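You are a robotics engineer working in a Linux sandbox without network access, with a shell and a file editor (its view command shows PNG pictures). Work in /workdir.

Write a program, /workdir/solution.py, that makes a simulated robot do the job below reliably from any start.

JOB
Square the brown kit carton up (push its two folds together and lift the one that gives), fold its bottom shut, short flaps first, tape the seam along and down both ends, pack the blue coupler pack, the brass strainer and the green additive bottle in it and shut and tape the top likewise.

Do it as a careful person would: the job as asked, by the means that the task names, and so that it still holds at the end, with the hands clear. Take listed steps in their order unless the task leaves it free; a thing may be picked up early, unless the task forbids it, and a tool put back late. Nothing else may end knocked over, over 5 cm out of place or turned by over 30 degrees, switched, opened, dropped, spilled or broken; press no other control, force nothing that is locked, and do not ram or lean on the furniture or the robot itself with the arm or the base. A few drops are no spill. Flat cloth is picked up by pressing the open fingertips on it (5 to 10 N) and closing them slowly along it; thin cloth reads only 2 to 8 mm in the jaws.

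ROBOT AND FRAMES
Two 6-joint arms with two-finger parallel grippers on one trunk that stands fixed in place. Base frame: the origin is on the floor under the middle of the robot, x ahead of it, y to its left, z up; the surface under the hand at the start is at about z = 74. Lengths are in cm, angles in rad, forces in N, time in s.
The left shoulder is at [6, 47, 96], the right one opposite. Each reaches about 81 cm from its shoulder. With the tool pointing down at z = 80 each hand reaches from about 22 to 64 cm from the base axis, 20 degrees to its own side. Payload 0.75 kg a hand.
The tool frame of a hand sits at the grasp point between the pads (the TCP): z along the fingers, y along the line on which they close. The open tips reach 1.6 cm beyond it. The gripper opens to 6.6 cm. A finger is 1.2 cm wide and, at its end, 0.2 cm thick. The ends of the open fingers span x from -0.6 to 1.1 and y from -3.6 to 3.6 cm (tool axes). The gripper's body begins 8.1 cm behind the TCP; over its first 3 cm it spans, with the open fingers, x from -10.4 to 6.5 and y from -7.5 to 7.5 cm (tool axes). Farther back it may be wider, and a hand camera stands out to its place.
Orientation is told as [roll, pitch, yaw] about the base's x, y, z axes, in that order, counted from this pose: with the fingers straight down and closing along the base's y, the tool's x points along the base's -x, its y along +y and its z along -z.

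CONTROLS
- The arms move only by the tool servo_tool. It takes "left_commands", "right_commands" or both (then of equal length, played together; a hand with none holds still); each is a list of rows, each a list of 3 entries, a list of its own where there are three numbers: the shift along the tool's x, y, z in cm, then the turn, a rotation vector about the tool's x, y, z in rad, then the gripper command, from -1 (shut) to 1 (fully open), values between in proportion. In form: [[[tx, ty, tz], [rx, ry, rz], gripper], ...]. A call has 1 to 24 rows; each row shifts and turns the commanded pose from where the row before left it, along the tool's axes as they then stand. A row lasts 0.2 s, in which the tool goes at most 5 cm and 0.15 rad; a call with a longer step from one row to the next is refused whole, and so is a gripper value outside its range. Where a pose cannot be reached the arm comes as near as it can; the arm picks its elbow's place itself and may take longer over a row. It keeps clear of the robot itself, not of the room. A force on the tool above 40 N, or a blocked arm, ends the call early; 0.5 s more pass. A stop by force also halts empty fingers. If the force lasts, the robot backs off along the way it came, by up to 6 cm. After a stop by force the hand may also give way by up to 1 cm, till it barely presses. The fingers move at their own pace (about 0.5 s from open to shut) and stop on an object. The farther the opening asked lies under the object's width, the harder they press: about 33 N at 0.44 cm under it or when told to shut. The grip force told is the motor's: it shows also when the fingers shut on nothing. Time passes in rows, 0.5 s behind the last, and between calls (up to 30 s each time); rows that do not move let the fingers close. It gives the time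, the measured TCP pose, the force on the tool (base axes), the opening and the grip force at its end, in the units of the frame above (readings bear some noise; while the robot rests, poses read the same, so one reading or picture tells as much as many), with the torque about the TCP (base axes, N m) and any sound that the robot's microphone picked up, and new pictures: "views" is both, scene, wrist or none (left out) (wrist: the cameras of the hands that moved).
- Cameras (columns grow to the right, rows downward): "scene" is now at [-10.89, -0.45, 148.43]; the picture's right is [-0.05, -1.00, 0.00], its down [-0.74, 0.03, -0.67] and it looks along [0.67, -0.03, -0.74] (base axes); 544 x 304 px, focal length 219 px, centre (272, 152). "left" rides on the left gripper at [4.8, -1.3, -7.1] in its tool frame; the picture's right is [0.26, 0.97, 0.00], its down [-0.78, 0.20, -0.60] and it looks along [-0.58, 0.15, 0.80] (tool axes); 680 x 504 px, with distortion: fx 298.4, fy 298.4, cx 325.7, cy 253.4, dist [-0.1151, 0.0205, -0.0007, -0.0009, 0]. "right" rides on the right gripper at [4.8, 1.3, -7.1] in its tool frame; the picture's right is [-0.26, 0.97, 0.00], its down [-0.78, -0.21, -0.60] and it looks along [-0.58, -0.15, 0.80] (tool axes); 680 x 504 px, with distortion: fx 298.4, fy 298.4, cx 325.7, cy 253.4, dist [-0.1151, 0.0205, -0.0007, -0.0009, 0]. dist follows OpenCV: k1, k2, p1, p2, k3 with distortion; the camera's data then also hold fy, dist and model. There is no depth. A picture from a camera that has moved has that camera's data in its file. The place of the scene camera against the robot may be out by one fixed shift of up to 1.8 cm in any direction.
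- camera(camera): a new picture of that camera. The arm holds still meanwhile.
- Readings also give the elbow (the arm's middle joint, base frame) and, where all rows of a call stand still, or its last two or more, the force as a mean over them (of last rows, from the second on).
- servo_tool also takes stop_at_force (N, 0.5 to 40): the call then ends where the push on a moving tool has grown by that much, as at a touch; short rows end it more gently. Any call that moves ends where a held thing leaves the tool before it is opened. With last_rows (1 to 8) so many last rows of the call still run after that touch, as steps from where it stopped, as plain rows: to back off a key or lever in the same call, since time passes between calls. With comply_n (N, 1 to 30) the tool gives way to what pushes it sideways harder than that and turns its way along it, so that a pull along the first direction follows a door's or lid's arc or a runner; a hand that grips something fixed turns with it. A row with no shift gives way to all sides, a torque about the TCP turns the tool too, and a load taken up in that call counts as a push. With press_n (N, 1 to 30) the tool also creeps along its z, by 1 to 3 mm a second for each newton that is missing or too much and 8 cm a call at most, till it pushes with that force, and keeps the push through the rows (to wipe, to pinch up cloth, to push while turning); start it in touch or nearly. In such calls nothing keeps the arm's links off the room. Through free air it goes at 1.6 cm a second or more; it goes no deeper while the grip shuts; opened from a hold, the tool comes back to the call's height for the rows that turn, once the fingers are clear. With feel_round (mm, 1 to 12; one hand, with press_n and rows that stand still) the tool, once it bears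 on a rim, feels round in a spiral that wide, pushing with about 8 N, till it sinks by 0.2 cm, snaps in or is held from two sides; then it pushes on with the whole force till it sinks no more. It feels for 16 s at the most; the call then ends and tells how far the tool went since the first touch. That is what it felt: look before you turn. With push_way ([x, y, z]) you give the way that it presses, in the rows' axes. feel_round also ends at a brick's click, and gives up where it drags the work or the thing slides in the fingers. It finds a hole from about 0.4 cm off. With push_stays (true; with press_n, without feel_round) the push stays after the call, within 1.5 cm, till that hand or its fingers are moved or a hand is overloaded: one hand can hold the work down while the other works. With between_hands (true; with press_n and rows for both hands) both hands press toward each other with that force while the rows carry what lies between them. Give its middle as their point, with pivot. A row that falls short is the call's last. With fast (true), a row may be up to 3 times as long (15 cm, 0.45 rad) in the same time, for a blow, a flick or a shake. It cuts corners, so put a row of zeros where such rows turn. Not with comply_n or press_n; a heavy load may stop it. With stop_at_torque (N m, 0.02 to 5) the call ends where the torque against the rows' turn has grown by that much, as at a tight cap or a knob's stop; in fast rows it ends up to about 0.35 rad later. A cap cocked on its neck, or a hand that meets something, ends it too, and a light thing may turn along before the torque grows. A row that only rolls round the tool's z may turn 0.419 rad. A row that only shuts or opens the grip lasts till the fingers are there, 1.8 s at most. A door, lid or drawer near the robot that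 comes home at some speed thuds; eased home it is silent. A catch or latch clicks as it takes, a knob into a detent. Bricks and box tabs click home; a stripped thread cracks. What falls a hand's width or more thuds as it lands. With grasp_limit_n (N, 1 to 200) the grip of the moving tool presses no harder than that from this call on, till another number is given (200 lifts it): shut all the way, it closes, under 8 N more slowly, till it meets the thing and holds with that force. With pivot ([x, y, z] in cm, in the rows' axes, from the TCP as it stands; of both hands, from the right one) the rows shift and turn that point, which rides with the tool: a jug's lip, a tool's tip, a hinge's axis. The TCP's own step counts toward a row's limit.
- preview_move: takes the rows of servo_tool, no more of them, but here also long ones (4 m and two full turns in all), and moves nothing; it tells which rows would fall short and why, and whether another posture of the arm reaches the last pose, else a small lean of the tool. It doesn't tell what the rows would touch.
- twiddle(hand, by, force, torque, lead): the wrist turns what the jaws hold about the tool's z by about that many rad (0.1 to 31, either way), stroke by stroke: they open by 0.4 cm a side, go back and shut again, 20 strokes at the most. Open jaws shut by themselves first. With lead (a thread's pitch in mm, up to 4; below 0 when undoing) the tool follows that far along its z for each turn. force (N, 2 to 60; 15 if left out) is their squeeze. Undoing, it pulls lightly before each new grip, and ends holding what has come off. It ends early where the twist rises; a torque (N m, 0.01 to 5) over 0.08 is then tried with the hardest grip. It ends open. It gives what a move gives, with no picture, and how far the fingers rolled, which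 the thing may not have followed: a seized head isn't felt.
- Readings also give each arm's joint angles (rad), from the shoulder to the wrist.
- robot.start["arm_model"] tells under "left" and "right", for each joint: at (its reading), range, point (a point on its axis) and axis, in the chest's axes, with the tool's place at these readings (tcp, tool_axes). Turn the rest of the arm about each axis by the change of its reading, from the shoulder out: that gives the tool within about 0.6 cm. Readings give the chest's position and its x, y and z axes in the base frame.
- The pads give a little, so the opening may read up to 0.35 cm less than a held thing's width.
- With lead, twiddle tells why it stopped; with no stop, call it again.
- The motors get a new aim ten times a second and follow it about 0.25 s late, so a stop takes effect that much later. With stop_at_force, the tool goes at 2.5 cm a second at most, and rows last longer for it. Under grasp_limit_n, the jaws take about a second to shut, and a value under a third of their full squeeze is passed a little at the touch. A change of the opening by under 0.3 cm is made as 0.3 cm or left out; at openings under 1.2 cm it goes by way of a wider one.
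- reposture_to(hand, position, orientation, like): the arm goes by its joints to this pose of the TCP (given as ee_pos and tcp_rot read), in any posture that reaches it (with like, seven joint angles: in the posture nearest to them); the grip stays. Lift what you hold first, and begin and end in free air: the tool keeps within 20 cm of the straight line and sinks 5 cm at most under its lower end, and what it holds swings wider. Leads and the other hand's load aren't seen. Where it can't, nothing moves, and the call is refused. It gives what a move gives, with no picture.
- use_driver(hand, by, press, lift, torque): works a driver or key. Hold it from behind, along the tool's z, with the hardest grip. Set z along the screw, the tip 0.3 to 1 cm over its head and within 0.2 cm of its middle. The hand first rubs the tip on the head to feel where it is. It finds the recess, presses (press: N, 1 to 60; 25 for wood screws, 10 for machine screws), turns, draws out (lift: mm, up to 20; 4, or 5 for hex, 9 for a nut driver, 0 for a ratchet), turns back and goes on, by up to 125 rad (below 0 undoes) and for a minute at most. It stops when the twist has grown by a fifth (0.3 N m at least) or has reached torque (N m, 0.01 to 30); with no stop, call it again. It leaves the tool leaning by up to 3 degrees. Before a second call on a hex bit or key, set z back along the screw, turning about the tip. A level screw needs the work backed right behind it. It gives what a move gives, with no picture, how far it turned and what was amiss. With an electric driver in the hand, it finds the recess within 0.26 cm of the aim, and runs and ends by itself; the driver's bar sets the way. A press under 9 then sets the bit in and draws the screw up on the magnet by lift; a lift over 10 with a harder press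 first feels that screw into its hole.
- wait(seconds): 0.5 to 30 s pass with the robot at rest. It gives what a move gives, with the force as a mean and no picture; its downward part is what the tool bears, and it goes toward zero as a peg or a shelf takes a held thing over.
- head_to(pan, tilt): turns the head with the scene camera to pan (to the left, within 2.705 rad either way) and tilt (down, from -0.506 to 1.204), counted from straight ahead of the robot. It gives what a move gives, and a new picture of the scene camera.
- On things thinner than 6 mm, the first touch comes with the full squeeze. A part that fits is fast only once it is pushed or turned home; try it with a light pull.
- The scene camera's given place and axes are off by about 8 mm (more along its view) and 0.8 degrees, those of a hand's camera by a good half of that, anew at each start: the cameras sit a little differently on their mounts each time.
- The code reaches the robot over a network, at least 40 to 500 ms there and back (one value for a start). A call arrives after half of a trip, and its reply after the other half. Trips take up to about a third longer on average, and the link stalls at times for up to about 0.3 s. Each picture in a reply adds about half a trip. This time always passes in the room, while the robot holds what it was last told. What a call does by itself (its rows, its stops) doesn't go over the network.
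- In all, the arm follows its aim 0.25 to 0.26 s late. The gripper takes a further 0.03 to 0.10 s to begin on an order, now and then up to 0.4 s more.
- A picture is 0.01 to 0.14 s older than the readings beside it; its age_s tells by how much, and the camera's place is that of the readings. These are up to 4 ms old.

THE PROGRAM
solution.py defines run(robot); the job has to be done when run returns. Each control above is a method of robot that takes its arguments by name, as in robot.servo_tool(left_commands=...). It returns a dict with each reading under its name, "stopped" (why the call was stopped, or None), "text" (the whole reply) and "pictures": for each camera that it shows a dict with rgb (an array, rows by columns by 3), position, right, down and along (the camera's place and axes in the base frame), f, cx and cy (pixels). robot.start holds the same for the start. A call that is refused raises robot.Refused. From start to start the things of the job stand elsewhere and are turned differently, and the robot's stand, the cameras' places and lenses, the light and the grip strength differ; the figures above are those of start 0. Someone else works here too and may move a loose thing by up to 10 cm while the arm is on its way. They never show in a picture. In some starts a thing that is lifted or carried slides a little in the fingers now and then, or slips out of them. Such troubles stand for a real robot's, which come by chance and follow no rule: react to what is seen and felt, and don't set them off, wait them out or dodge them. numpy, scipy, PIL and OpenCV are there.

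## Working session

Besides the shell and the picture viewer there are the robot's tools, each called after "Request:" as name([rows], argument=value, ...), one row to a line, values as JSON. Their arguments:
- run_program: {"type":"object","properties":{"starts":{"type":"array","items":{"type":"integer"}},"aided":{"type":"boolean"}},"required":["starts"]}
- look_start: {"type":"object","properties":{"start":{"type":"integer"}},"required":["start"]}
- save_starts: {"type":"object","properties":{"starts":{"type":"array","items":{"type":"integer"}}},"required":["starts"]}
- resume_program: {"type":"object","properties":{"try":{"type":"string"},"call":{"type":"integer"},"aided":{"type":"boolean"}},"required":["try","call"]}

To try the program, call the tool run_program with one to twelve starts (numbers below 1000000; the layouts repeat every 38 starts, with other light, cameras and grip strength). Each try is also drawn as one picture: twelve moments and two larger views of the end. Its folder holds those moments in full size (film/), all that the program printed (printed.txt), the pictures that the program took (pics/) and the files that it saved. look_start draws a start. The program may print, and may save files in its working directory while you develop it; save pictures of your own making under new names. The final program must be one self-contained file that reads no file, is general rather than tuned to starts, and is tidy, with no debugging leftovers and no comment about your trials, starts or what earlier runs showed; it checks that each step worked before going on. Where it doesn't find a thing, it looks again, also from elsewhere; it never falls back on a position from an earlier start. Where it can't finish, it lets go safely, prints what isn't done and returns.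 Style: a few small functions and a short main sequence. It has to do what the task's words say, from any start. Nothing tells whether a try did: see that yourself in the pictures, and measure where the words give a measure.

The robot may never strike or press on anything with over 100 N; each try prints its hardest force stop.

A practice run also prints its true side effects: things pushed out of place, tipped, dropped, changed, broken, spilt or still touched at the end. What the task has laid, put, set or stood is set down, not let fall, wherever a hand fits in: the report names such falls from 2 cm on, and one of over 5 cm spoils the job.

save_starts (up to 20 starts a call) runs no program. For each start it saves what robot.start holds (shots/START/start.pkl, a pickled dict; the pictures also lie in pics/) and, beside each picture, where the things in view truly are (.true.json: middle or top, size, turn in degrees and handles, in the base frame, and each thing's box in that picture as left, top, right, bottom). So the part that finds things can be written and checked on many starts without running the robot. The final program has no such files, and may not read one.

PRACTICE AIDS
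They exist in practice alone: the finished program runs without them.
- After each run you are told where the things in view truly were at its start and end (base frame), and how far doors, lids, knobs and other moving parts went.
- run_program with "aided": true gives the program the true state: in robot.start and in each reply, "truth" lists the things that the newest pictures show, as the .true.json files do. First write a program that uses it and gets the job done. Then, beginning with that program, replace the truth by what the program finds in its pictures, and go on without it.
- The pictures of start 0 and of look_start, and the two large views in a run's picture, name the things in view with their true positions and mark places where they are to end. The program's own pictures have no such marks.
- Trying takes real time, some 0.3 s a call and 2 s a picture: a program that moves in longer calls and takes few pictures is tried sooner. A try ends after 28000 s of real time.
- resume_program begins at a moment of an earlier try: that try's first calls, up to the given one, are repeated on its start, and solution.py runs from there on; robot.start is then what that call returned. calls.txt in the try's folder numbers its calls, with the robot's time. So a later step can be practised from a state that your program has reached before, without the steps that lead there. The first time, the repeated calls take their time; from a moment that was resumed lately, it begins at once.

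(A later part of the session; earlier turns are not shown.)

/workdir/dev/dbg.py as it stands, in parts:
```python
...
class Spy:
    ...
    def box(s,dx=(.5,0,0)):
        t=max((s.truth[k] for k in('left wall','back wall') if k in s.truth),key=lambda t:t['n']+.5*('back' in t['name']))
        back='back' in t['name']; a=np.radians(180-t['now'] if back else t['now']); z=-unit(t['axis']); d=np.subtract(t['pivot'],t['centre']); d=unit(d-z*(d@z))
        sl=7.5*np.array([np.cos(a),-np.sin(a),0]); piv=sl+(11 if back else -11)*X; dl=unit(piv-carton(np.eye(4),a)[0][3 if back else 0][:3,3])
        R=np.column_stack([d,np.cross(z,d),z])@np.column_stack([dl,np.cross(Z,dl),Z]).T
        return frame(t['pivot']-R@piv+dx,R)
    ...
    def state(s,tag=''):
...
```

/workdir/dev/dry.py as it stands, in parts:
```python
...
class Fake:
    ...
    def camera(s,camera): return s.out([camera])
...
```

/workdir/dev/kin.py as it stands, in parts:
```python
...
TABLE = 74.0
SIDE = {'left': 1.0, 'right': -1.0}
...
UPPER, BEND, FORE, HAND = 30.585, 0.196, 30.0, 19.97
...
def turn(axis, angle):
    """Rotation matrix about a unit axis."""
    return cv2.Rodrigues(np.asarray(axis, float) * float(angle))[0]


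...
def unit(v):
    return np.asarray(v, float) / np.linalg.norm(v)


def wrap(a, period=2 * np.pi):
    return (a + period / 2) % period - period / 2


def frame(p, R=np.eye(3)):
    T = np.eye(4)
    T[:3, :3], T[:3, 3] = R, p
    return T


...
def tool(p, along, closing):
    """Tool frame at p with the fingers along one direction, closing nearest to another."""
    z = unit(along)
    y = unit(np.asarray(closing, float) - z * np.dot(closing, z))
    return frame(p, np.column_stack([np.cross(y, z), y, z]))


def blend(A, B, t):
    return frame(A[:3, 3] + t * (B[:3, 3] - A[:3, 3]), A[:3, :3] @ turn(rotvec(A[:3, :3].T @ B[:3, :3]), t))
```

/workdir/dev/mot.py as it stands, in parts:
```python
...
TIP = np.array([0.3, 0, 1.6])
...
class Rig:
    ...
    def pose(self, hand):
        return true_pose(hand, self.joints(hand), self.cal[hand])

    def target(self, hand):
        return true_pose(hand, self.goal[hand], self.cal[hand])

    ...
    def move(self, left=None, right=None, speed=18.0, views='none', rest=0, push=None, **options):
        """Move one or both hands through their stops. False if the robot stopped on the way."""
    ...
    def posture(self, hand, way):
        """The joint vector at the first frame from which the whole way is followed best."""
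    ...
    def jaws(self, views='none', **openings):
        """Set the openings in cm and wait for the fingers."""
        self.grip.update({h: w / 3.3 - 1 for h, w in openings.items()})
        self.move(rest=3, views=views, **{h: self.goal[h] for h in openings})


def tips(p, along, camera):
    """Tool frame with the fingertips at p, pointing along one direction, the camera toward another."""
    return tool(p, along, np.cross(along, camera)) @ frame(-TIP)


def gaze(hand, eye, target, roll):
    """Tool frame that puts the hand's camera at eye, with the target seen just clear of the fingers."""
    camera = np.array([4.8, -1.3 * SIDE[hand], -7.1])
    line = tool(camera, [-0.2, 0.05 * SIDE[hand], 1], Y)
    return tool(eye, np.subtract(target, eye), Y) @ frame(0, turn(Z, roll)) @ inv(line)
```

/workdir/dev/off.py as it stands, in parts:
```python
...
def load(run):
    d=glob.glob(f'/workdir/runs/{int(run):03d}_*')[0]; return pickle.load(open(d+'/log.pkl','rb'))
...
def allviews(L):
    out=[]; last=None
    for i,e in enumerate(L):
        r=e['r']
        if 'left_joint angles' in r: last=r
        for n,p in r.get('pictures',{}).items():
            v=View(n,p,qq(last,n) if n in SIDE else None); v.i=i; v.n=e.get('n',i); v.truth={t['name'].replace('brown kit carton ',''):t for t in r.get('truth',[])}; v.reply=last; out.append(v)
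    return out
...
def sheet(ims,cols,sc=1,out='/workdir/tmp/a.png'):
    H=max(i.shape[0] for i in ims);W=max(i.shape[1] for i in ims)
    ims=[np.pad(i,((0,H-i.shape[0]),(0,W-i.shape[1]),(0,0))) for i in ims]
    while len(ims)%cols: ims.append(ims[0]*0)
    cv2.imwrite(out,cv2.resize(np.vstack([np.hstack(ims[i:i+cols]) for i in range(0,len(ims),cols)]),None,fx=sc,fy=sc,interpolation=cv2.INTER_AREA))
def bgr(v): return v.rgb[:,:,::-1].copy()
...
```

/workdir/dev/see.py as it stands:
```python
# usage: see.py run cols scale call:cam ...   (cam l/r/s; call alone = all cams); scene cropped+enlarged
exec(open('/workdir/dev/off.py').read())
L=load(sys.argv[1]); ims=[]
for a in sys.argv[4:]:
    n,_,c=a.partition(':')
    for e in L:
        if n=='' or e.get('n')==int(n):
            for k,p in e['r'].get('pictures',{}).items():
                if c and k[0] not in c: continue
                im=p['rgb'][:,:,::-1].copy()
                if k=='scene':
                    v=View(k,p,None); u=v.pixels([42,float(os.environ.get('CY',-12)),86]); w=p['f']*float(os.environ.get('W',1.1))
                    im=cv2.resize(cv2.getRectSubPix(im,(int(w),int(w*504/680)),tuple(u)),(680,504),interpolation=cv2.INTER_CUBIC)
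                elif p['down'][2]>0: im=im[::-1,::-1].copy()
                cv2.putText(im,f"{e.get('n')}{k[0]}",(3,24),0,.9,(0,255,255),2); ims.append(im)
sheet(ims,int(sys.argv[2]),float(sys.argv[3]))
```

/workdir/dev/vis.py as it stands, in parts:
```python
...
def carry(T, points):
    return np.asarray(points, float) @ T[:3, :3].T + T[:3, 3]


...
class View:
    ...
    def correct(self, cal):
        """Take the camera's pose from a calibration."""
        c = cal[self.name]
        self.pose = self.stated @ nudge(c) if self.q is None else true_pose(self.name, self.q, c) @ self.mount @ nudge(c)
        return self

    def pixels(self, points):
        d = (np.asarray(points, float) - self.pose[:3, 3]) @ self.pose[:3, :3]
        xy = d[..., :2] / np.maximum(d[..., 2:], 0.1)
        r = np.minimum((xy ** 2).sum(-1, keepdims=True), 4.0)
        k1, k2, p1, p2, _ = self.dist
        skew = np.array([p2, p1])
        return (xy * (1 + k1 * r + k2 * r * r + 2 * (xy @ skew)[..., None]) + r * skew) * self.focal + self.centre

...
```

```bash
cd /workdir
cat > dev/e12.py <<'E'
def main(rig,spy):
    T=spy.box()
    U=frame([T[0,3],T[1,3],TABLE+13.15+5.55],turn(Z,np.arctan2(T[1,0],T[0,0])))
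    def fl(h,a,up=0):
        s=SIDE[h]; a=np.radians(a); r=5.5 if s>0 else 4.5
        e=np.array([0,-s*np.sin(a),np.cos(a)]); n=np.array([0,s*np.cos(a),np.sin(a)])
        return U@tips(s*7.68*Y+r*e+.2*n+up*Z+([-1.5,-2.2,0] if s>0 else [1,-.5,0]),[.7,0,-1] if s>0 else [0,.6,-1],Z)
    rig.grip.update(left=4.4/3.3-1,right=-1)
    rig.move(**{h:frame(5*Z)@rig.target(h) for h in SIDE})
    rig.move(**{h:rig.posture(h,[fl(h,-15,5),fl(h,90)]) for h in SIDE})
    rig.move(speed=8,**{h:[fl(h,-15),fl(h,-3)] for h in SIDE})
    for a in ((10,20),(35,50),(70,80),(90,)):
        if not rig.move(speed=4,rest=1,views='scene',**{h:[fl(h,b) for b in a] for h in SIDE}): return
        spy.state(a)
    rig.move(right=fl('right',90,8),rest=2); spy.camera(camera='scene'); spy.state('held'); spy.camera(camera='left')
    rig.move(right=rig.posture('right',[gaze('right',[41,-49,104],[42,-50,77],0)]),rest=1,views='wrist')
    g=spy.truth['red tape gun']; print(g); G=frame([g['centre'][0]+.5,g['centre'][1],76.9],turn(Z,np.radians(5)))
    for eye,roll in (([12,-1,14],0),([10,11,8],-1.57),([11,-13,8],1.57),([19,-3,11],1.57)):
        rig.move(right=rig.posture('right',[gaze('right',carry(G,eye),carry(G,[12,-2,0]),roll)]),rest=1,views='wrist')
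E
./mk -r 34 105 e12 | tail -8
```

```text
    try: main(rig,spy)
         ~~~~^^^^^^^^^
  File "/workdir/solution.py", line 524, in main
    g=spy.truth['red tape gun']; print(g); G=frame([g['centre'][0]+.5,g['centre'][1],76.9],turn(Z,np.radians(5)))
      ~~~~~~~~~^^^^^^^^^^^^^^^^
KeyError: 'red tape gun'

dry ok
```

```bash
cd /workdir; sed -i "s/g=spy.truth\['red tape gun'\]; print(g);/g=spy.truth.get('red tape gun',{'centre':[41.6,-50.1]}); print(g);/" dev/e12.py; ./mk -r 34 105 e12 | tail -8
```

```text
  File "/workdir/solution.py", line 403, in posture
    options = [self.solve(hand, way[0], q) for q in postures(hand, way[0]) or [self.goal[hand]]]
               ~~~~~~~~~~^^^^^^^^^^^^^^^^^
  File "/workdir/solution.py", line 336, in solve
    raise Stuck('the %s hand cannot reach %s' % (hand, T[:3, 3].round(1)))
<run_path>.Stuck: the right hand cannot reach [ 56.2 -54.5  81.6]

dry ok
```

```bash
cd /workdir; sed -i "s/(\[19,-3,11\],1.57)/([16,-3,13],1.57)/; s/\[10,11,8\]/[10,13,10]/; s/\[11,-13,8\]/[11,-15,10]/" dev/e12.py; ./mk -r 34 105 e12 | tail -8
```

```text
  WARN 111 left {'limit[5]'}
  WARN 112 left {'limit[5]'}
  WARN 113 left {'limit[5]'}
{'centre': [41.6, -50.1]}
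  WARN 120 right {'table'}
  WARN 121 right {'table'}
  WARN 122 right {'table'}
dry ok
```

```bash
cd /workdir; sed -i "s/else \[0,.6,-1\],Z)/else [0,.6,-1],-Z)/; s/\[10,13,10\],-1.57/[10,12,12],1.2/; s/\[11,-15,10\],1.57/[11,-14,12],-1.2/" dev/e12.py; ./mk -r 34 105 e12 | tail -8
```

```text
resume runs/034_start19 105
{'centre': [41.6, -50.1]}
dry ok
```

Request:
resume_program(try="034_start19", call=105, aided=true)

```text
start 19: the program ran to its end; ended at 250 s after 17 calls; force stops 0; side effects: kit carton back bottom is still touched; picture: runs/035_start19/film.png
truly, at the start (base frame, cm): brown kit carton middle [40.0, -7.5, 74.2], turned -90.0 degrees; blue coupler pack middle [53.9, 27.3, 75.7], turned -37.0 degrees; brown kit carton inside top [35.0, -7.5, 81.8], turned -90.0 degrees; brass strainer middle [57.4, 8.2, 75.2], turned 121.0 degrees; green additive bottle middle [30.4, 18.5, 77.9], turned 127.0 degrees; brown kit carton left bottom flap middle [31.0, -4.0, 74.8], turned to 0.0 degrees (shut 90.0, open 0.0); brown kit carton front bottom flap middle [30.6, -7.5, 74.2], turned to 0.0 degrees (shut 90.0, open 0.0); brown kit carton back bottom flap middle [30.6, -22.5, 75.1], turned to 0.0 degrees (shut 90.0, open 0.0); brown kit carton left wall middle [40.0, -4.0, 74.8], turned to 2.0 degrees (shut 90.0, open 0.0); brown kit carton back wall middle [40.0, -22.5, 75.1], turned to 178.0 degrees (shut 90.0, open 0.0); brown kit carton left top flap middle [49.0, -4.0, 74.8], turned to 0.0 degrees (shut 90.0, open 0.0); brown kit carton front top flap middle [49.4, -7.5, 74.2], turned to 0.0 degrees (shut 90.0, open 0.0); brown kit carton back top flap middle [49.4, -22.5, 75.1], turned to 0.0 degrees (shut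 90.0, open 0.0)
truly, at the end (base frame, cm): brown kit carton middle [33.4, -15.2, 87.1], turned -51.0 degrees; blue coupler pack middle [53.9, 27.3, 75.7], turned -37.0 degrees; brown kit carton inside top [39.4, -10.4, 92.1], turned -51.0 degrees; brass strainer middle [57.4, 8.2, 75.2], turned 121.0 degrees; green additive bottle middle [27.7, 21.8, 77.9], turned 117.0 degrees; brown kit carton back bottom flap middle [42.2, -7.3, 93.9], turned to 71.7 degrees (shut 90.0, open 0.0); brown kit carton left bottom flap middle [34.7, -4.3, 92.3], turned to 89.7 degrees (shut 90.0, open 0.0); brown kit carton front bottom flap middle [34.8, -14.1, 96.1], turned to 27.0 degrees (shut 90.0, open 0.0); brown kit carton back wall middle [45.0, -5.1, 87.1], turned to 87.7 degrees (shut 90.0, open 0.0); brown kit carton left wall middle [32.2, -1.4, 87.1], turned to 92.3 degrees (shut 90.0, open 0.0); brown kit carton right bottom flap middle [43.7, -16.0, 92.4], turned to 88.1 degrees (shut 90.0, open 0.0); red tape gun middle [41.6, -50.1, 76.9], turned 5.0 degrees; brown kit carton right wall middle [46.2, -18.8, 87.1], turned to 92.3 degrees (shut 90.0, open 0.0); brown kit carton left top flap middle [32.2, -1.4, 78.2], turned to -0.2 degrees (shut 90.0, open 0.0); brown kit carton front top flap middle [33.6, -15.1, 77.8], turned to 3.0 degrees (shut 90.0, open 0.0); leaflet middle [77.9, -15.0, 87.3], turned -90.0 degrees
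truly, parts that move: brown kit carton left bottom flap turns from 90 (shut) to 0 (open) degrees: 0 at the start, 0 to 153.5 on the way, 89.7 at the end; brown kit carton front bottom flap turns from 90 (shut) to 0 (open) degrees: 0 at the start, 0 to 58.9 on the way, 27 at the end; brown kit carton back bottom flap turns from 90 (shut) to 0 (open) degrees: 0 at the start, 0 to 71.7 on the way, 71.7 at the end; brown kit carton left wall turns from 90 (shut) to 0 (open) degrees: 2 at the start, 2 to 92.4 on the way, 92.3 at the end; brown kit carton back wall turns from 90 (shut) to 0 (open) degrees: 178 at the start, 87.6 to 178 on the way, 87.7 at the end; brown kit carton left top flap turns from 90 (shut) to 0 (open) degrees: 0 at the start, -0.2 to 0 on the way, -0.2 at the end; brown kit carton front top flap turns from 90 (shut) to 0 (open) degrees: 0 at the start, 0 to 5.7 on the way, 3 at the end; brown kit carton back top flap turns from 90 (shut) to 0 (open) degrees: 0 at the start, -2.9 to 0.7 on the way, -2.9 at the end
109 (10, 20) bab=8 frb=9 leb=89 lew=88 rib=83 riw=88 ton[34.2, -11.5, 87.1] y-54 t90 |l [43.6 -2.7 99.2] e[ 1.2  0.8 -0.2] F[ 9. -2. -0.] w4.49 |r [ 34.3 -11.6  98.4] e[-0.1  0.2 -0.1] F[-6. -4.  0.] w0.00
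110 (35, 50) bab=27 frb=31 leb=89 lew=89 rib=84 riw=89 ton[34.8, -11.8, 87.1] y-53 t90 |l [42.6 -3.3 98.7] e[2.2 1.3 0.8] F[10.  0.  3.] w4.54 |r [ 35.7 -10.7  97.4] e[-0.4  0.1  0.2] F[-10.  -7.   5.] w0.00
111 (70, 80) bab=57 frb=54 leb=89 lew=89 rib=87 riw=89 ton[34.8, -11.8, 87.1] y-53 t90 |l [41.5 -4.2 97.1] e[2.2 1.1 1.8] F[ 8. 10.  9.] w4.28 |r [ 36.8 -10.   96.3] e[-0.2  0.3  1.1] F[-9. -8. 13.] w0.00
112 (90,) bab=60 frb=58 leb=89 lew=89 rib=87 riw=89 ton[34.8, -11.9, 87.1] y-53 t90 |l [41.7 -4.1 96.6] e[2.5 1.3 2.3] F[ 8. 13. 15.] w4.17 |r [36.9 -9.9 96.1] e[-0.2  0.3  1.7] F[-10.  -8.  18.] w0.00
114 held bab=70 bat=-2 frb=28 frt=5 leb=89 lew=89 rib=88 riw=89 ton[33.6, -13.1, 87.1] y-51 t90 |l [39.9 -5.4 96.1] e[0.7 0.  1.7] F[ 3. -0.  9.] w4.44 |r [ 37.2 -10.2 102.5] e[0.1 0.  0.1] F[-0.  1. -2.] w0.00
{'name': 'red tape gun', 'centre': [41.6, -50.1, 76.9], 'size': [30.7, 12.5, 5.8], 'yaw': 5.0, 'tilt': 0, 'foot_top_z': [74.0, 79.8], 'handles': [[32.5, -52.6, 76.9]], 'n': 116}
```

```bash
cd /workdir; python3 - <<'E'
exec(open('dev/off.py').read())
V=[v for v in allviews(load(35)) if v.name=='right' and v.n>114]
print([v.n for v in V])
sheet([bgr(v) for v in V[1:]],2,1)
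E
```

```text
[116, 117, 118, 120, 122]
```

View /workdir/tmp/a.png

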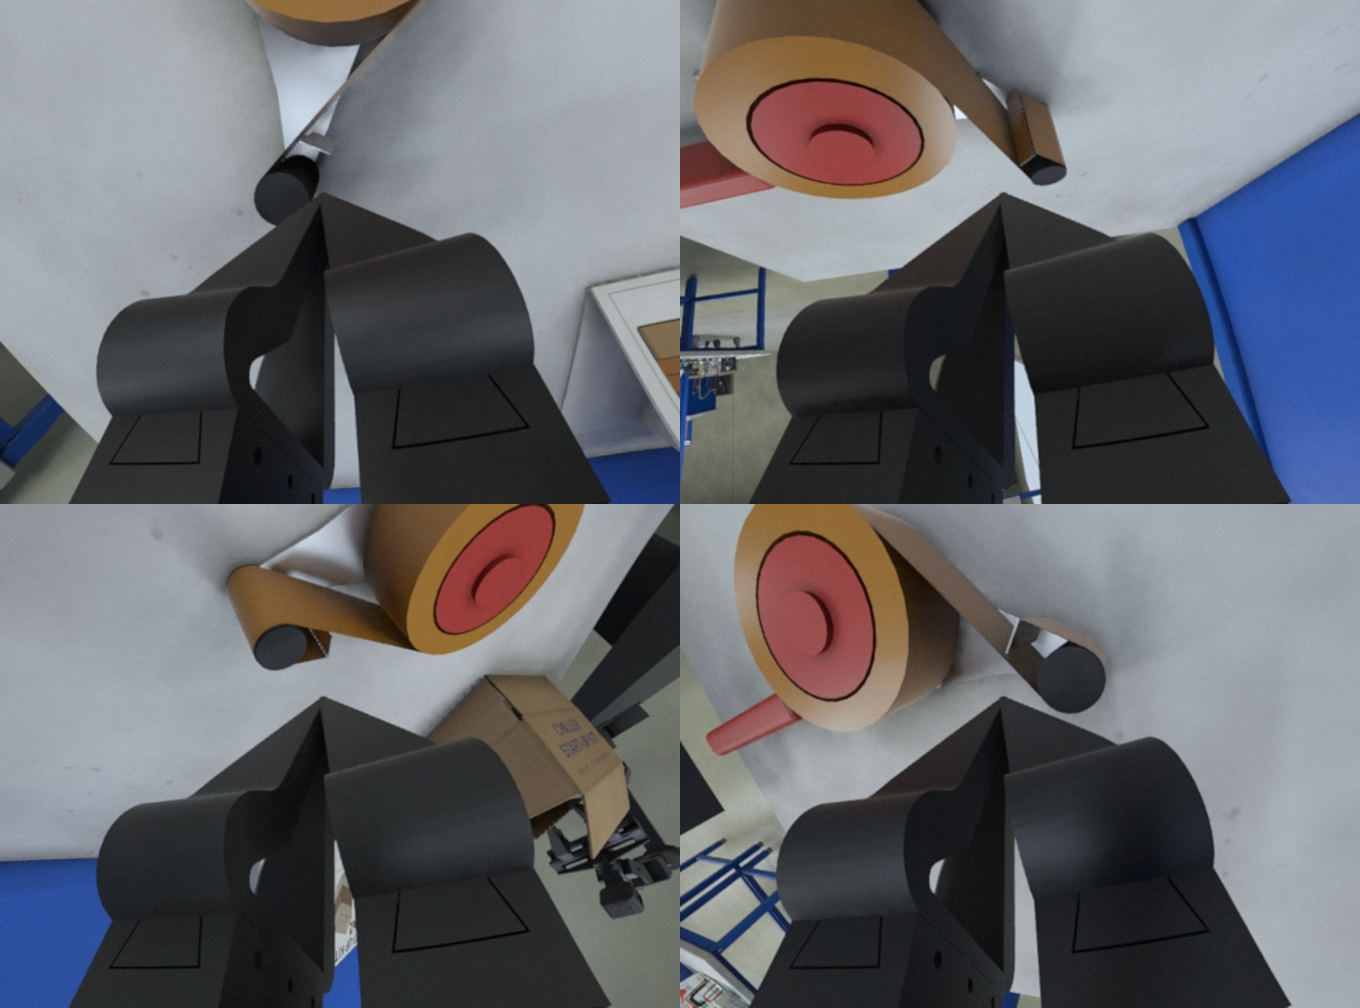

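```bash
cd /workdir; python3 - <<'E'
exec(open('dev/off.py').read())
L=load(35); cal=L[-1]['rig']['cal']
V={v.n:v.correct(cal) for v in allviews(L) if v.name=='right' and v.n>114}
G=frame([42.1,-50.1,0],turn(Z,np.radians(5)))
def pv(v,z,x0,x1,y0,y1,s):
    x,y=np.meshgrid(np.arange(x0,x1,1/s),np.arange(y1,y0,-1/s))
    p=v.pixels(carry(G,np.dstack([x,y,0*x+z]))).astype(np.float32)
    im=cv2.remap(bgr(v),p[...,0],p[...,1],cv2.INTER_CUBIC)
    st=1 if s>40 else 2
    for a in range(x0,x1,st):
        cv2.putText(im,str(a),(int((a-x0)*s),12),0,.4,(0,255,255))
        for b in range(y1,y0,-st):
            cv2.circle(im,(int((a-x0)*s),int((y1-b)*s)),1,(0,255,255),-1); cv2.putText(im,str(b),(0,int((y1-b)*s)),0,.4,(0,255,255))
    return im
a=pv(V[116],78,-18,18,-8,8,33)
b=np.hstack([pv(V[n],79.6,7,18,-7,2,54) for n in (117,122)])
cv2.imwrite('tmp/a.png',np.vstack([a,b[:,:a.shape[1]]])); print([carry(inv(G),v.pose[:3,3]) for v in V.values()])
E
```

```text
[array([ -0.91,   1.21, 104.33]), array([11.9 , -1.12, 91.62]), array([ 9.91, 12.22, 89.05]), array([ 11.18, -14.19,  89.46]), array([16.11, -3.08, 90.17])]
```

View /workdir/tmp/a.png

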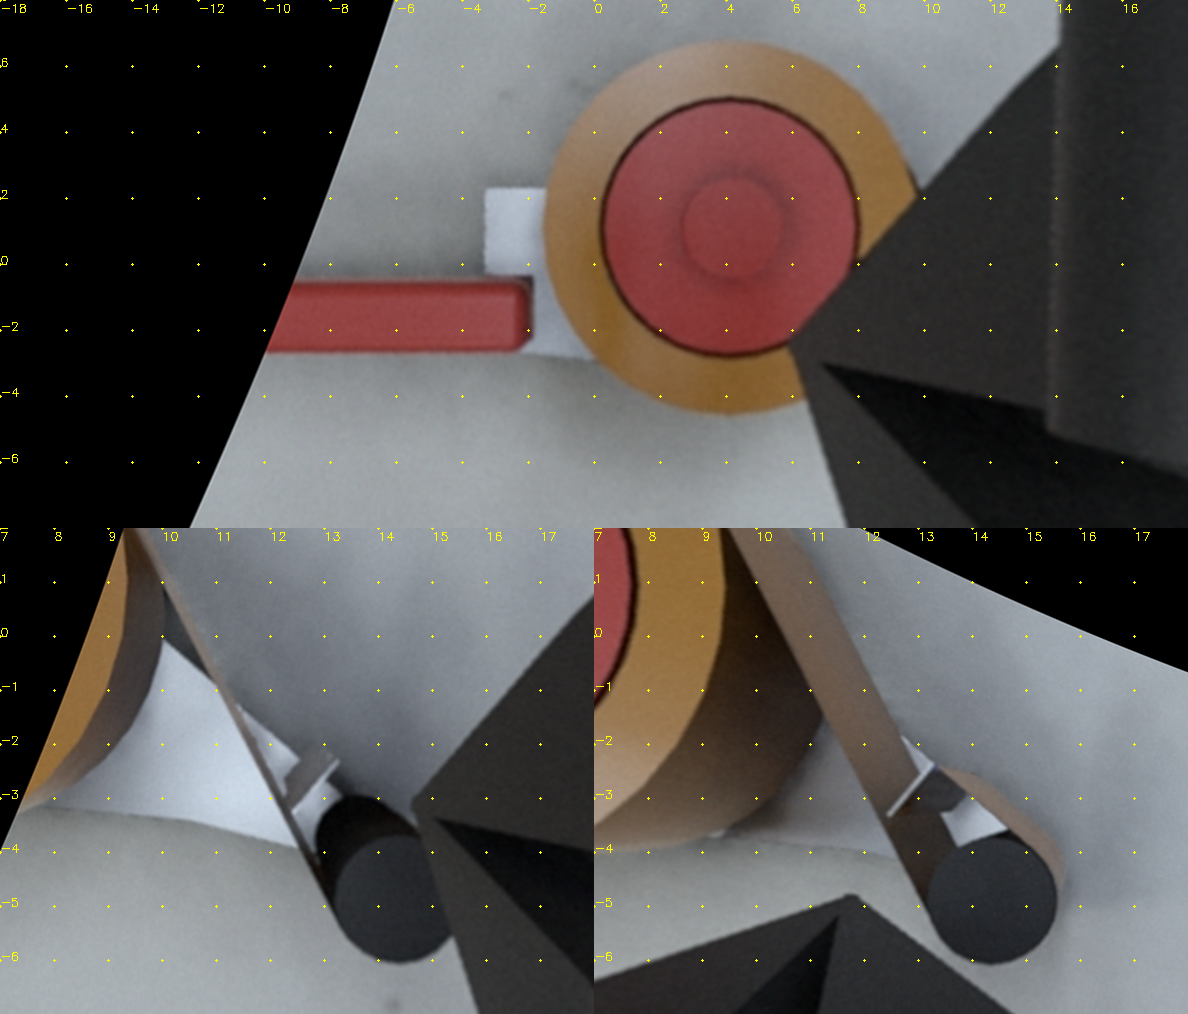

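```bash
cd /workdir
cat > dev/e14.py <<'E'
def stand(spy):
    T=spy.box(); return frame([T[0,3],T[1,3],TABLE],turn(Z,wrap(np.arctan2(T[1,0],T[0,0])+.8,np.pi)-.8))
def main(rig,spy):
    U=stand(spy); rim=18.35
    def P(U,h,x,z,lean):
        s=-SIDE[h]; return U@tips([s*x,0,rim+z],[-s*np.tan(np.radians(lean)),0,-1],-Y)
    rig.move(**{h:frame(7*Z)@rig.target(h)@frame(-2*Z) for h in SIDE})
    rig.grip.update(left=1,right=1)
    W=frame([38,-5,TABLE],turn(Z,np.radians(-22)))
    rig.move(**{h:rig.posture(h,[P(U,h,10,7,10),P(U,h,11,-2,0),P(W,h,11,-2,0)]) for h in SIDE})
    rig.move(speed=6,rest=1,push={h:-3*Z for h in SIDE},**{h:[P(U,h,10.3,0,3),P(U,h,11,-1.9,0)] for h in SIDE}); spy.state('down')
    rig.jaws(left=.9,right=.9); spy.state('pinch'); print([rig.reply[h+'_grasp_force'] for h in SIDE])
    rig.move(speed=8,rest=1,push={h:0*Z for h in SIDE},**{h:[P(blend(U,W,t),h,11,-.4,0) for t in (0,.25,.5,.75,1)]+[P(W,h,11,-1.9,0)] for h in SIDE}); spy.state('yaw')
    rig.jaws(left=6.6,right=6.6)
    rig.move(speed=8,rest=1,views='both',**{h:P(W,h,10,3,-4) for h in SIDE}); spy.state('up')
    U=stand(spy)
    def fl(h,a,up=0):
        s=SIDE[h]; a=np.radians(a); r=5.9 if s>0 else 4.5
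        e=np.array([0,-s*np.sin(a),np.cos(a)]); n=np.array([0,s*np.cos(a),np.sin(a)])
        return U@tips(s*7.68*Y+r*e+.3*n+(rim+.35+up)*Z+([-1.5,-1.7,0] if s>0 else [1,-.3,0]),[.45,-.78,-1] if s>0 else [.2,.9,-1],-Z)
    rig.grip.update(left=1,right=0)
    rig.move(**{h:P(W,h,9,10,-15) for h in SIDE})
    rig.move(**{h:rig.posture(h,[fl(h,-15,5),fl(h,90)]) for h in SIDE})
    rig.move(speed=8,**{h:[fl(h,-15),fl(h,-3)] for h in SIDE})
    for a in ((10,20),(35,50),(70,80),(90,)):
        if not rig.move(speed=4,rest=1,views='scene',**{h:[fl(h,b) for b in a] for h in SIDE}): return
        spy.state(a)
    rig.move(right=fl('right',90,8),rest=2,views='scene'); spy.state('held')
E
./mk -r 32 92 e14 | tail -8
```

```text
  File "/workdir/solution.py", line 345, in track
    path.append(self.solve(hand, blend(start, stop, t), path[-1]))
                ~~~~~~~~~~^^^^^^^^^^^^^^^^^^^^^^^^^^^^^^^^^^^^^^^
  File "/workdir/solution.py", line 336, in solve
    raise Stuck('the %s hand cannot reach %s' % (hand, T[:3, 3].round(1)))
<run_path>.Stuck: the left hand cannot reach [29.4 -1.2 99.8]

dry ok
```

```bash
cd /workdir; python3 - <<'E'
s=open('dev/mot.py').read()
s=s.replace('''def gaze(''','''def eased(hand, T, reach=58.5):
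    """The tool frame leant about its fingertips toward the shoulder till the arm reaches it."""
    shoulder, tip = np.array([6.0, 47.0 * SIDE[hand], 96.0]), carry(T, TIP)
    for _ in range(60):
        if np.linalg.norm(carry(T, -HAND * Z) - shoulder) < reach:
            break
        T = frame(tip, turn(unit(np.cross(T[:3, 2], tip - shoulder)), 0.02)) @ frame(-tip) @ T
    return T


def gaze(''')
open('dev/mot.py','w').write(s)
s=open('dev/e14.py').read()
s=s.replace("P(W,h,9,10,-15)","eased(h,P(W,h,10,10,0))").replace("P(W,h,10,3,-4)","eased(h,P(W,h,10,2,0),60)").replace("[38,-5,TABLE]","[37.5,-6,TABLE]").replace("-22","-25")
open('dev/e14.py','w').write(s)
E
./mk -r 32 92 e14 | tail -8
```

```text
  File "/workdir/solution.py", line 403, in posture
    options = [self.solve(hand, way[0], q) for q in postures(hand, way[0]) or [self.goal[hand]]]
               ~~~~~~~~~~^^^^^^^^^^^^^^^^^
  File "/workdir/solution.py", line 336, in solve
    raise Stuck('the %s hand cannot reach %s' % (hand, T[:3, 3].round(1)))
<run_path>.Stuck: the left hand cannot reach [ 47.   -1.7 104.7]

dry ok
```

```bash
cd /workdir; sed -i "s/^    U=stand(spy)$/    U=stand(spy); print(U[:2]); U=U if np.abs(U-W)[:2,:2].max()<.2 else W/" dev/e14.py; ./mk -r 32 92 e14 | tail -8
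```

```text
resume runs/032_start19 92
[0.1, 0.1]
[[ 0.49  0.87  0.   40.46]
 [-0.87  0.49  0.   -7.49]]
dry ok
```

Request:
resume_program(try="032_start19", call=92, aided=true)

```text
start 19: the program ran to its end; ended at 225 s after 18 calls; force stops 0; side effects: kit carton front bottom is still touched; kit carton back bottom is still touched; picture: runs/036_start19/film.png
truly, at the start (base frame, cm): brown kit carton middle [40.0, -7.5, 74.2], turned -90.0 degrees; blue coupler pack middle [53.9, 27.3, 75.7], turned -37.0 degrees; brown kit carton inside top [35.0, -7.5, 81.8], turned -90.0 degrees; brass strainer middle [57.4, 8.2, 75.2], turned 121.0 degrees; green additive bottle middle [30.4, 18.5, 77.9], turned 127.0 degrees; brown kit carton left bottom flap middle [31.0, -4.0, 74.8], turned to 0.0 degrees (shut 90.0, open 0.0); brown kit carton front bottom flap middle [30.6, -7.5, 74.2], turned to 0.0 degrees (shut 90.0, open 0.0); brown kit carton back bottom flap middle [30.6, -22.5, 75.1], turned to 0.0 degrees (shut 90.0, open 0.0); brown kit carton left wall middle [40.0, -4.0, 74.8], turned to 2.0 degrees (shut 90.0, open 0.0); brown kit carton back wall middle [40.0, -22.5, 75.1], turned to 178.0 degrees (shut 90.0, open 0.0); brown kit carton left top flap middle [49.0, -4.0, 74.8], turned to 0.0 degrees (shut 90.0, open 0.0); brown kit carton front top flap middle [49.4, -7.5, 74.2], turned to 0.0 degrees (shut 90.0, open 0.0); brown kit carton back top flap middle [49.4, -22.5, 75.1], turned to 0.0 degrees (shut 90.0, open 0.0)
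truly, at the end (base frame, cm): brown kit carton middle [35.2, -8.0, 87.1], turned -35.0 degrees; blue coupler pack middle [53.9, 27.3, 75.7], turned -37.0 degrees; green additive bottle middle [27.7, 21.8, 77.9], turned 117.0 degrees; brown kit carton front bottom flap middle [35.1, -8.1, 96.5], turned to -2.7 degrees (shut 90.0, open 0.0); brown kit carton left bottom flap middle [33.7, 2.2, 92.1], turned to 93.4 degrees (shut 90.0, open 0.0); brown kit carton back bottom flap middle [42.6, 1.5, 94.6], turned to 60.5 degrees (shut 90.0, open 0.0); brown kit carton right bottom flap middle [46.0, -6.0, 92.1], turned to 93.9 degrees (shut 90.0, open 0.0); brown kit carton left wall middle [30.7, 4.6, 87.1], turned to 87.4 degrees (shut 90.0, open 0.0); brown kit carton back wall middle [44.5, 4.2, 87.1], turned to 92.6 degrees (shut 90.0, open 0.0); brown kit carton right wall middle [49.0, -8.3, 87.1], turned to 87.4 degrees (shut 90.0, open 0.0); brown kit carton front top flap middle [35.2, -8.0, 77.8], turned to -0.2 degrees (shut 90.0, open 0.0); brown kit carton left top flap middle [30.7, 4.6, 78.2], turned to -0.2 degrees (shut 90.0, open 0.0); brown kit carton back top flap middle [44.5, 4.1, 77.8], turned to 2.5 degrees (shut 90.0, open 0.0); brown kit carton right top flap middle [49.0, -8.3, 78.2], turned to 0.4 degrees (shut 90.0, open 0.0); leaflet middle [77.9, -15.0, 87.3], turned -90.0 degrees
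truly, parts that move: brown kit carton left bottom flap turns from 90 (shut) to 0 (open) degrees: 0 at the start, 0 to 163.2 on the way, 93.4 at the end; brown kit carton front bottom flap turns from 90 (shut) to 0 (open) degrees: 0 at the start, -3 to 12.6 on the way, -2.7 at the end; brown kit carton back bottom flap turns from 90 (shut) to 0 (open) degrees: 0 at the start, 0 to 60.5 on the way, 60.5 at the end; brown kit carton left wall turns from 90 (shut) to 0 (open) degrees: 2 at the start, 2 to 88.9 on the way, 87.4 at the end; brown kit carton back wall turns from 90 (shut) to 0 (open) degrees: 178 at the start, 91.1 to 178 on the way, 92.6 at the end; brown kit carton left top flap turns from 90 (shut) to 0 (open) degrees: 0 at the start, -0.2 to 0 on the way, -0.2 at the end; brown kit carton front top flap turns from 90 (shut) to 0 (open) degrees: 0 at the start, -0.6 to 1.4 on the way, -0.2 at the end; brown kit carton back top flap turns from 90 (shut) to 0 (open) degrees: 0 at the start, -0.1 to 3 on the way, 2.5 at the end
95 down frt=1 leb=119 lew=87 rib=118 riw=87 ton[33.1, -10.9, 87.1] y-61 t90 |l [35.5  2.2 92.3] e[ 0.2 -0.   0.2] F[ 3. -2.  3.] w6.60 |r [ 46.  -16.7  92.1] e[-0.1  0.3  0. ] F[0. 3. 5.] w6.60
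  STOPPED 96 stopped in row 2 (right hand): the held thing left the tool; the commanded pose is now the measured one
98 pinch frt=1 leb=161 lew=88 rib=159 riw=88 ton[33.0, -10.9, 87.2] y-60 t90 |l [35.4  2.4 92.1] e[0. 0. 0.] F[ 0.  2. -1.] w0.99 |r [ 45.7 -16.4  91.8] e[0. 0. 0.] F[4. 3. 0.] w1.06
[3.9, 6.3]
99 yaw frt=1 leb=160 lew=88 rib=160 riw=88 ton[33.7, -12.8, 87.6] y-24 t90 |l [27.8 -1.1 92.4] e[ 0.2 -0.   0.4] F[ 1. -3.  2.] w1.00 |r [ 47.5 -10.2  92.4] e[-0.1  0.2  0.3] F[0. 3. 1.] w1.02
101 up frt=1 leb=93 lew=87 rib=94 riw=87 ton[33.8, -13.0, 87.1] y-23 t90 |l [28.6 -1.5 96.3] e[-0.  -0.   0.4] F[-3.  8. -2.] w6.58 |r [ 46.6 -10.   95.9] e[-0.1 -0.  -0.1] F[-1. -1. -2.] w6.60
[[ 0.92  0.4   0.   37.61]
 [-0.4   0.92  0.   -5.99]]
106 (10, 20) bab=14 frb=10 leb=93 lew=87 rib=93 riw=87 ton[32.9, -11.3, 87.1] y-31 t90 |l [ 39.    0.1 100.1] e[1.1 0.7 0.4] F[-1.  9. -0.] w6.60 |r [ 35.5 -13.4  98.2] e[ 0.2 -0.2 -0.2] F[-6. -8. -1.] w3.29
107 (35, 50) bab=51 bat=2 frb=12 leb=93 lew=87 rib=93 riw=87 ton[33.8, -9.6, 87.1] y-36 t90 |l [38.3 -2.3 98.6] e[1.4 0.8 0.5] F[1. 9. 1.] w6.60 |r [ 36.1 -11.7  97. ] e[ 0.  -0.3 -0.2] F[-7. -9.  2.] w3.30
108 (70, 80) bab=56 bat=3 leb=93 lew=87 rib=93 riw=87 ton[35.0, -7.9, 87.1] y-36 t90 |l [36.3 -4.4 96.3] e[ 0.1 -0.1  0.9] F[-1.  0.  7.] w6.55 |r [ 36.6 -10.4  95.1] e[ 0.1 -0.  -0.1] F[-2. -2.  1.] w3.30
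109 (90,) bab=59 bat=2 frb=-3 leb=93 lew=87 rib=93 riw=87 ton[35.1, -7.9, 87.1] y-35 t90 |l [36.3 -4.7 96. ] e[ 0.1 -0.2  1.6] F[-0.  2. 11.] w6.48 |r [ 36.5 -10.3  94.1] e[-0.1 -0.1 -0.3] F[ 0. -1.  1.] w3.30
110 held bab=60 bat=2 frb=-2 leb=93 lew=87 rib=93 riw=87 ton[35.2, -8.0, 87.1] y-35 t90 |l [36.3 -4.7 96. ] e[ 0.2 -0.3  1.6] F[-0. -0. 11.] w6.45 |r [ 36.6 -10.3 102.5] e[-0.  -0.1  0.2] F[ 0.  0. -3.] w3.30
```

```bash
cd /workdir; CY=-5 W=.8 python3 dev/see.py 36 3 0.66 101:s 101:r 106 107 108 110
```

```text
(no output)
```

View /workdir/tmp/a.png

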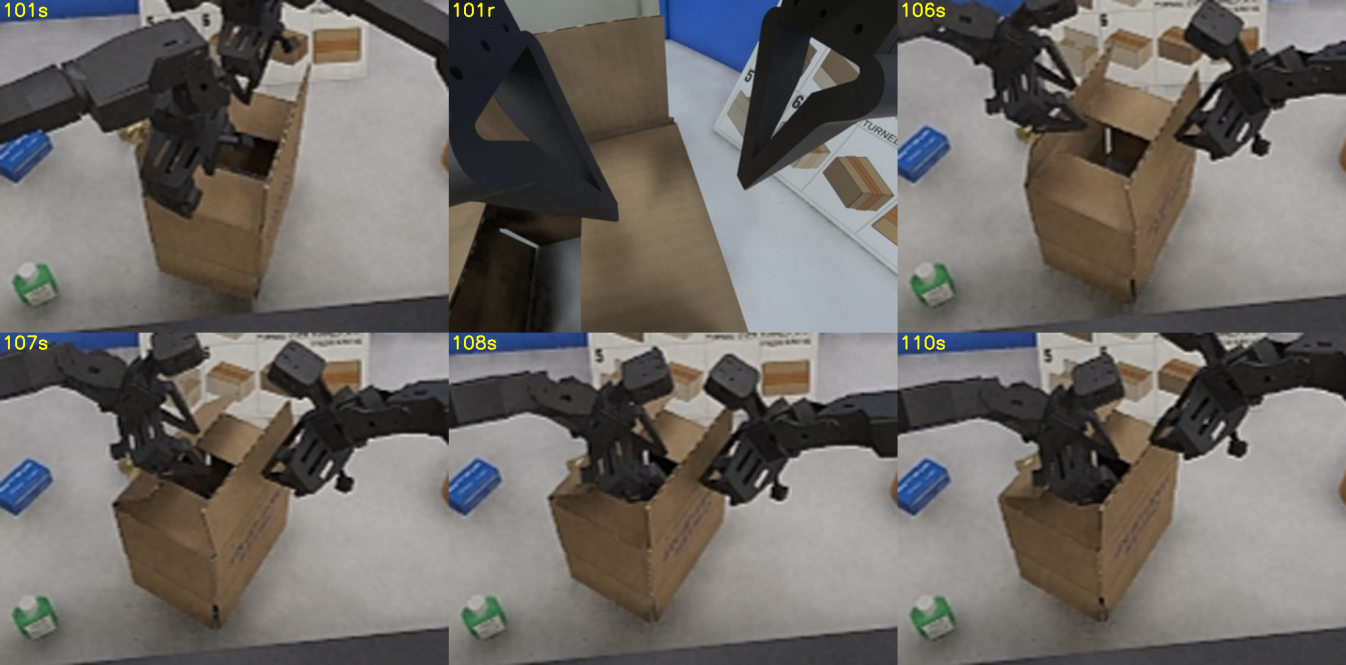

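```bash
cd /workdir
cat > dev/e15.py <<'E'
def stand(spy):
    T=spy.box(); return frame([T[0,3],T[1,3],TABLE],turn(Z,wrap(np.arctan2(T[1,0],T[0,0])+.8,np.pi)-.8))
def main(rig,spy):
    U=stand(spy); rim=18.35
    def fl(h,a,up=0):
        s=SIDE[h]; a=np.radians(a); r=5.9
        e=np.array([0,-s*np.sin(a),np.cos(a)]); n=np.array([0,s*np.cos(a),np.sin(a)])
        return U@tips(s*7.68*Y+r*e+.55*n+(rim+.35+up)*Z-1*X,[0,-s,-1],-Z)
    def ps(a,f): a=np.radians(a); return {h:-f*U[:3,:3]@[0,SIDE[h]*np.cos(a),np.sin(a)] for h in SIDE}
    rig.move(**{h:eased(h,frame(8*Z)@rig.target(h)) for h in SIDE})
    rig.move(**{h:rig.posture(h,[fl(h,-15,5),fl(h,90)]) for h in SIDE})
    rig.move(speed=8,**{h:[fl(h,-15),fl(h,-3)] for h in SIDE})
    for a in ((10,20),(35,50),(70,80),(90,)):
        if not rig.move(speed=4,rest=1,push=ps(a[-1],min(4,a[-1]/12)),**{h:[fl(h,b) for b in a] for h in SIDE}): return
        spy.state(a)
    T=fl('left',90); p=carry(U,[2.3,1.78,rim+.5])
    sw=lambda az,roll:frame(p,turn(Z,az)@turn(U[:3,1],roll))@frame(-p)@T
    rig.move(speed=4,rest=1,views='scene',left=[sw(0,.15),sw(.55,.15),sw(.55,0)]); spy.state('swing')
    rig.move(right=fl('right',90,8),push={'right':0*Z},rest=2,views='scene'); spy.state('held')
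    G=frame([42.1,-50.1,76.9],turn(Z,np.radians(5))); t=np.radians(40)
    H=tool([-4.5,-1.65,0],[np.sin(t),0,-np.cos(t)],Y)
    rig.move(right=rig.posture('right',[G@H@frame(-12*Z),G@H]),views='wrist')
    rig.move(right=G@H,speed=8,rest=1,views='wrist'); spy.state('at')
    rig.jaws(right=0); spy.state('shut')
    rig.move(right=frame(15*Z)@G@H,speed=8,rest=3,views='both'); spy.state('lift'); print(spy.truth.get('red tape gun'),rig.reply['right_wrist_torque'])
E
./mk -r 36 101 e15 | tail -8
```

```text
resume runs/036_start19 101
None [0.08, -0.04, 0.03]
dry ok
```

Request:
resume_program(try="036_start19", call=101, aided=true)

```text
start 19: the program ran to its end; ended at 243 s after 14 calls; force stops 0; side effects: kit carton back bottom is still touched; kit carton front bottom is still touched; kit gun is still touched; picture: runs/037_start19/film.png
truly, at the start (base frame, cm): brown kit carton middle [40.0, -7.5, 74.2], turned -90.0 degrees; blue coupler pack middle [53.9, 27.3, 75.7], turned -37.0 degrees; brown kit carton inside top [35.0, -7.5, 81.8], turned -90.0 degrees; brass strainer middle [57.4, 8.2, 75.2], turned 121.0 degrees; green additive bottle middle [30.4, 18.5, 77.9], turned 127.0 degrees; brown kit carton left bottom flap middle [31.0, -4.0, 74.8], turned to 0.0 degrees (shut 90.0, open 0.0); brown kit carton front bottom flap middle [30.6, -7.5, 74.2], turned to 0.0 degrees (shut 90.0, open 0.0); brown kit carton back bottom flap middle [30.6, -22.5, 75.1], turned to 0.0 degrees (shut 90.0, open 0.0); brown kit carton left wall middle [40.0, -4.0, 74.8], turned to 2.0 degrees (shut 90.0, open 0.0); brown kit carton back wall middle [40.0, -22.5, 75.1], turned to 178.0 degrees (shut 90.0, open 0.0); brown kit carton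 left top flap middle [49.0, -4.0, 74.8], turned to 0.0 degrees (shut 90.0, open 0.0); brown kit carton front top flap middle [49.4, -7.5, 74.2], turned to 0.0 degrees (shut 90.0, open 0.0); brown kit carton back top flap middle [49.4, -22.5, 75.1], turned to 0.0 degrees (shut 90.0, open 0.0)
truly, at the end (base frame, cm): brown kit carton middle [36.2, -13.7, 87.1], turned -24.0 degrees; blue coupler pack middle [53.9, 27.3, 75.7], turned -37.0 degrees; brown kit carton inside top [39.3, -6.7, 92.1], turned -24.0 degrees; brass strainer middle [57.4, 8.2, 75.2], turned 121.0 degrees; green additive bottle middle [27.7, 21.8, 77.9], turned 117.0 degrees; brown kit carton left bottom flap middle [32.8, -4.0, 92.1], turned to 93.4 degrees (shut 90.0, open 0.0); brown kit carton back bottom flap middle [41.4, -3.4, 93.0], turned to 85.5 degrees (shut 90.0, open 0.0); brown kit carton front bottom flap middle [37.7, -10.2, 92.9], turned to 86.9 degrees (shut 90.0, open 0.0); red tape gun middle [41.4, -49.9, 91.6], turned 6.0 degrees; brown kit carton left wall middle [29.4, -2.3, 87.1], turned to 87.6 degrees (shut 90.0, open 0.0); brown kit carton back wall middle [43.0, 0.1, 87.1], turned to 92.4 degrees (shut 90.0, open 0.0); brown kit carton right bottom flap middle [46.4, -9.7, 92.1], turned to 94.0 degrees (shut 90.0, open 0.0); brown kit carton right wall middle [49.8, -11.3, 87.1], turned to 87.6 degrees (shut 90.0, open 0.0); brown kit carton left top flap middle [29.3, -2.3, 78.2], turned to -0.2 degrees (shut 90.0, open 0.0); brown kit carton back top flap middle [43.0, 0.1, 77.8], turned to 0.0 degrees (shut 90.0, open 0.0); brown kit carton front top flap middle [36.2, -13.6, 77.8], turned to 1.1 degrees (shut 90.0, open 0.0)
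truly, parts that move: brown kit carton left bottom flap turns from 90 (shut) to 0 (open) degrees: 0 at the start, 0 to 163.2 on the way, 93.4 at the end; brown kit carton front bottom flap turns from 90 (shut) to 0 (open) degrees: 0 at the start, 0 to 90.4 on the way, 86.9 at the end; brown kit carton back bottom flap turns from 90 (shut) to 0 (open) degrees: 0 at the start, -0.1 to 90.2 on the way, 85.5 at the end; brown kit carton left wall turns from 90 (shut) to 0 (open) degrees: 2 at the start, 2 to 88.9 on the way, 87.6 at the end; brown kit carton back wall turns from 90 (shut) to 0 (open) degrees: 178 at the start, 91.1 to 178 on the way, 92.4 at the end; brown kit carton left top flap turns from 90 (shut) to 0 (open) degrees: 0 at the start, -0.2 to 0 on the way, -0.2 at the end; brown kit carton front top flap turns from 90 (shut) to 0 (open) degrees: 0 at the start, 0 to 1.5 on the way, 1.1 at the end; brown kit carton back top flap turns from 90 (shut) to 0 (open) degrees: 0 at the start, -0.4 to 0.8 on the way, 0 at the end
106 (10, 20) bab=13 frb=15 leb=93 lew=87 rib=94 riw=87 ton[36.2, -13.7, 87.1] y-24 t90 |l [ 40.1   1.3 100.1] e[0.6 0.4 0.3] F[-1.  6.  2.] w6.58 |r [ 33.9 -12.2  99.6] e[ 0.1 -0.1 -0.2] F[-4. -8.  2.] w6.60
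107 (35, 50) bab=43 frb=44 leb=93 lew=87 rib=94 riw=87 ton[36.2, -13.7, 87.1] y-24 t90 |l [39.  -1.3 98.5] e[0.6 0.3 0.2] F[-1.  8.  1.] w6.58 |r [35.  -9.8 98.1] e[ 0.1 -0.1 -0.2] F[-3. -8.  3.] w6.58
108 (70, 80) bab=78 frb=78 leb=93 lew=87 rib=94 riw=87 ton[36.2, -13.6, 87.1] y-24 t90 |l [38.5 -2.6 95.9] e[0.6 0.4 0.3] F[5. 1. 6.] w6.55 |r [35.7 -8.4 95.6] e[ 0.1 -0.1 -0. ] F[-0. -4.  7.] w6.60
109 (90,) bab=90 frb=90 frt=1 leb=93 lew=87 rib=94 riw=87 ton[36.2, -13.7, 87.1] y-24 t90 |l [37.8 -3.1 94.8] e[0.  0.  0.2] F[ 1. -1.  6.] w6.58 |r [35.7 -8.2 94.6] e[ 0.1 -0.1 -0. ] F[1. 1. 9.] w6.60
110 swing bab=90 frb=90 frt=1 leb=93 lew=87 rib=94 riw=87 ton[36.2, -13.7, 87.1] y-24 t90 |l [37.1 -4.8 94.8] e[0.  0.  0.2] F[ 2. -3.  5.] w6.58 |r [35.6 -8.1 94.5] e[ 0.  -0.1 -0.1] F[ 1. -0. 10.] w6.60
111 held bab=87 frb=88 frt=1 leb=93 lew=87 rib=94 riw=87 ton[36.2, -13.7, 87.1] y-24 t90 |l [37.1 -4.8 95. ] e[0.  0.  0.4] F[ 4. -5.  5.] w6.60 |r [ 35.5  -8.  102.7] e[-0.1  0.1  0.1] F[-0.  0. -2.] w6.60
113 at bab=86 frb=87 frt=1 leb=93 lew=87 rib=94 riw=87 ton[36.2, -13.7, 87.1] y-24 t90 |l [37.1 -4.8 95.1] e[0.  0.  0.5] F[ 3. -4.  5.] w6.60 |r [ 37.8 -52.1  76.9] e[ 0.1  0.  -0. ] F[-2.  0.  2.] w6.60
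114 shut bab=86 frb=87 frt=1 leb=93 lew=87 rib=94 riw=87 ton[36.2, -13.7, 87.1] y-24 t90 |l [37.1 -4.7 95. ] e[0.  0.1 0.5] F[ 4. -2.  6.] w6.60 |r [ 37.9 -52.1  76.8] e[ 0.2  0.  -0.1] F[-2. -1.  4.] w2.17
115 lift bab=85 frb=86 frt=1 gun[41.4, -49.9, 91.6] y6 t1 leb=93 lew=87 rib=94 riw=87 ton[36.2, -13.7, 87.1] y-24 t90 |l [37.1 -4.7 95.2] e[0.  0.1 0.6] F[ 2. -3.  5.] w6.60 |r [ 37.8 -52.   91.6] e[-0.   0.2 -0.3] F[ 1. -1. -5.] w2.17
{'name': 'red tape gun', 'centre': [41.4, -49.9, 91.6], 'size': [30.7, 12.5, 5.8], 'yaw': 6.0, 'tilt': 1, 'foot_top_z': [88.4, 94.8], 'handles': [[32.3, -52.6, 91.8]], 'n': 115} [-0.08, 0.34, 0.11]
```

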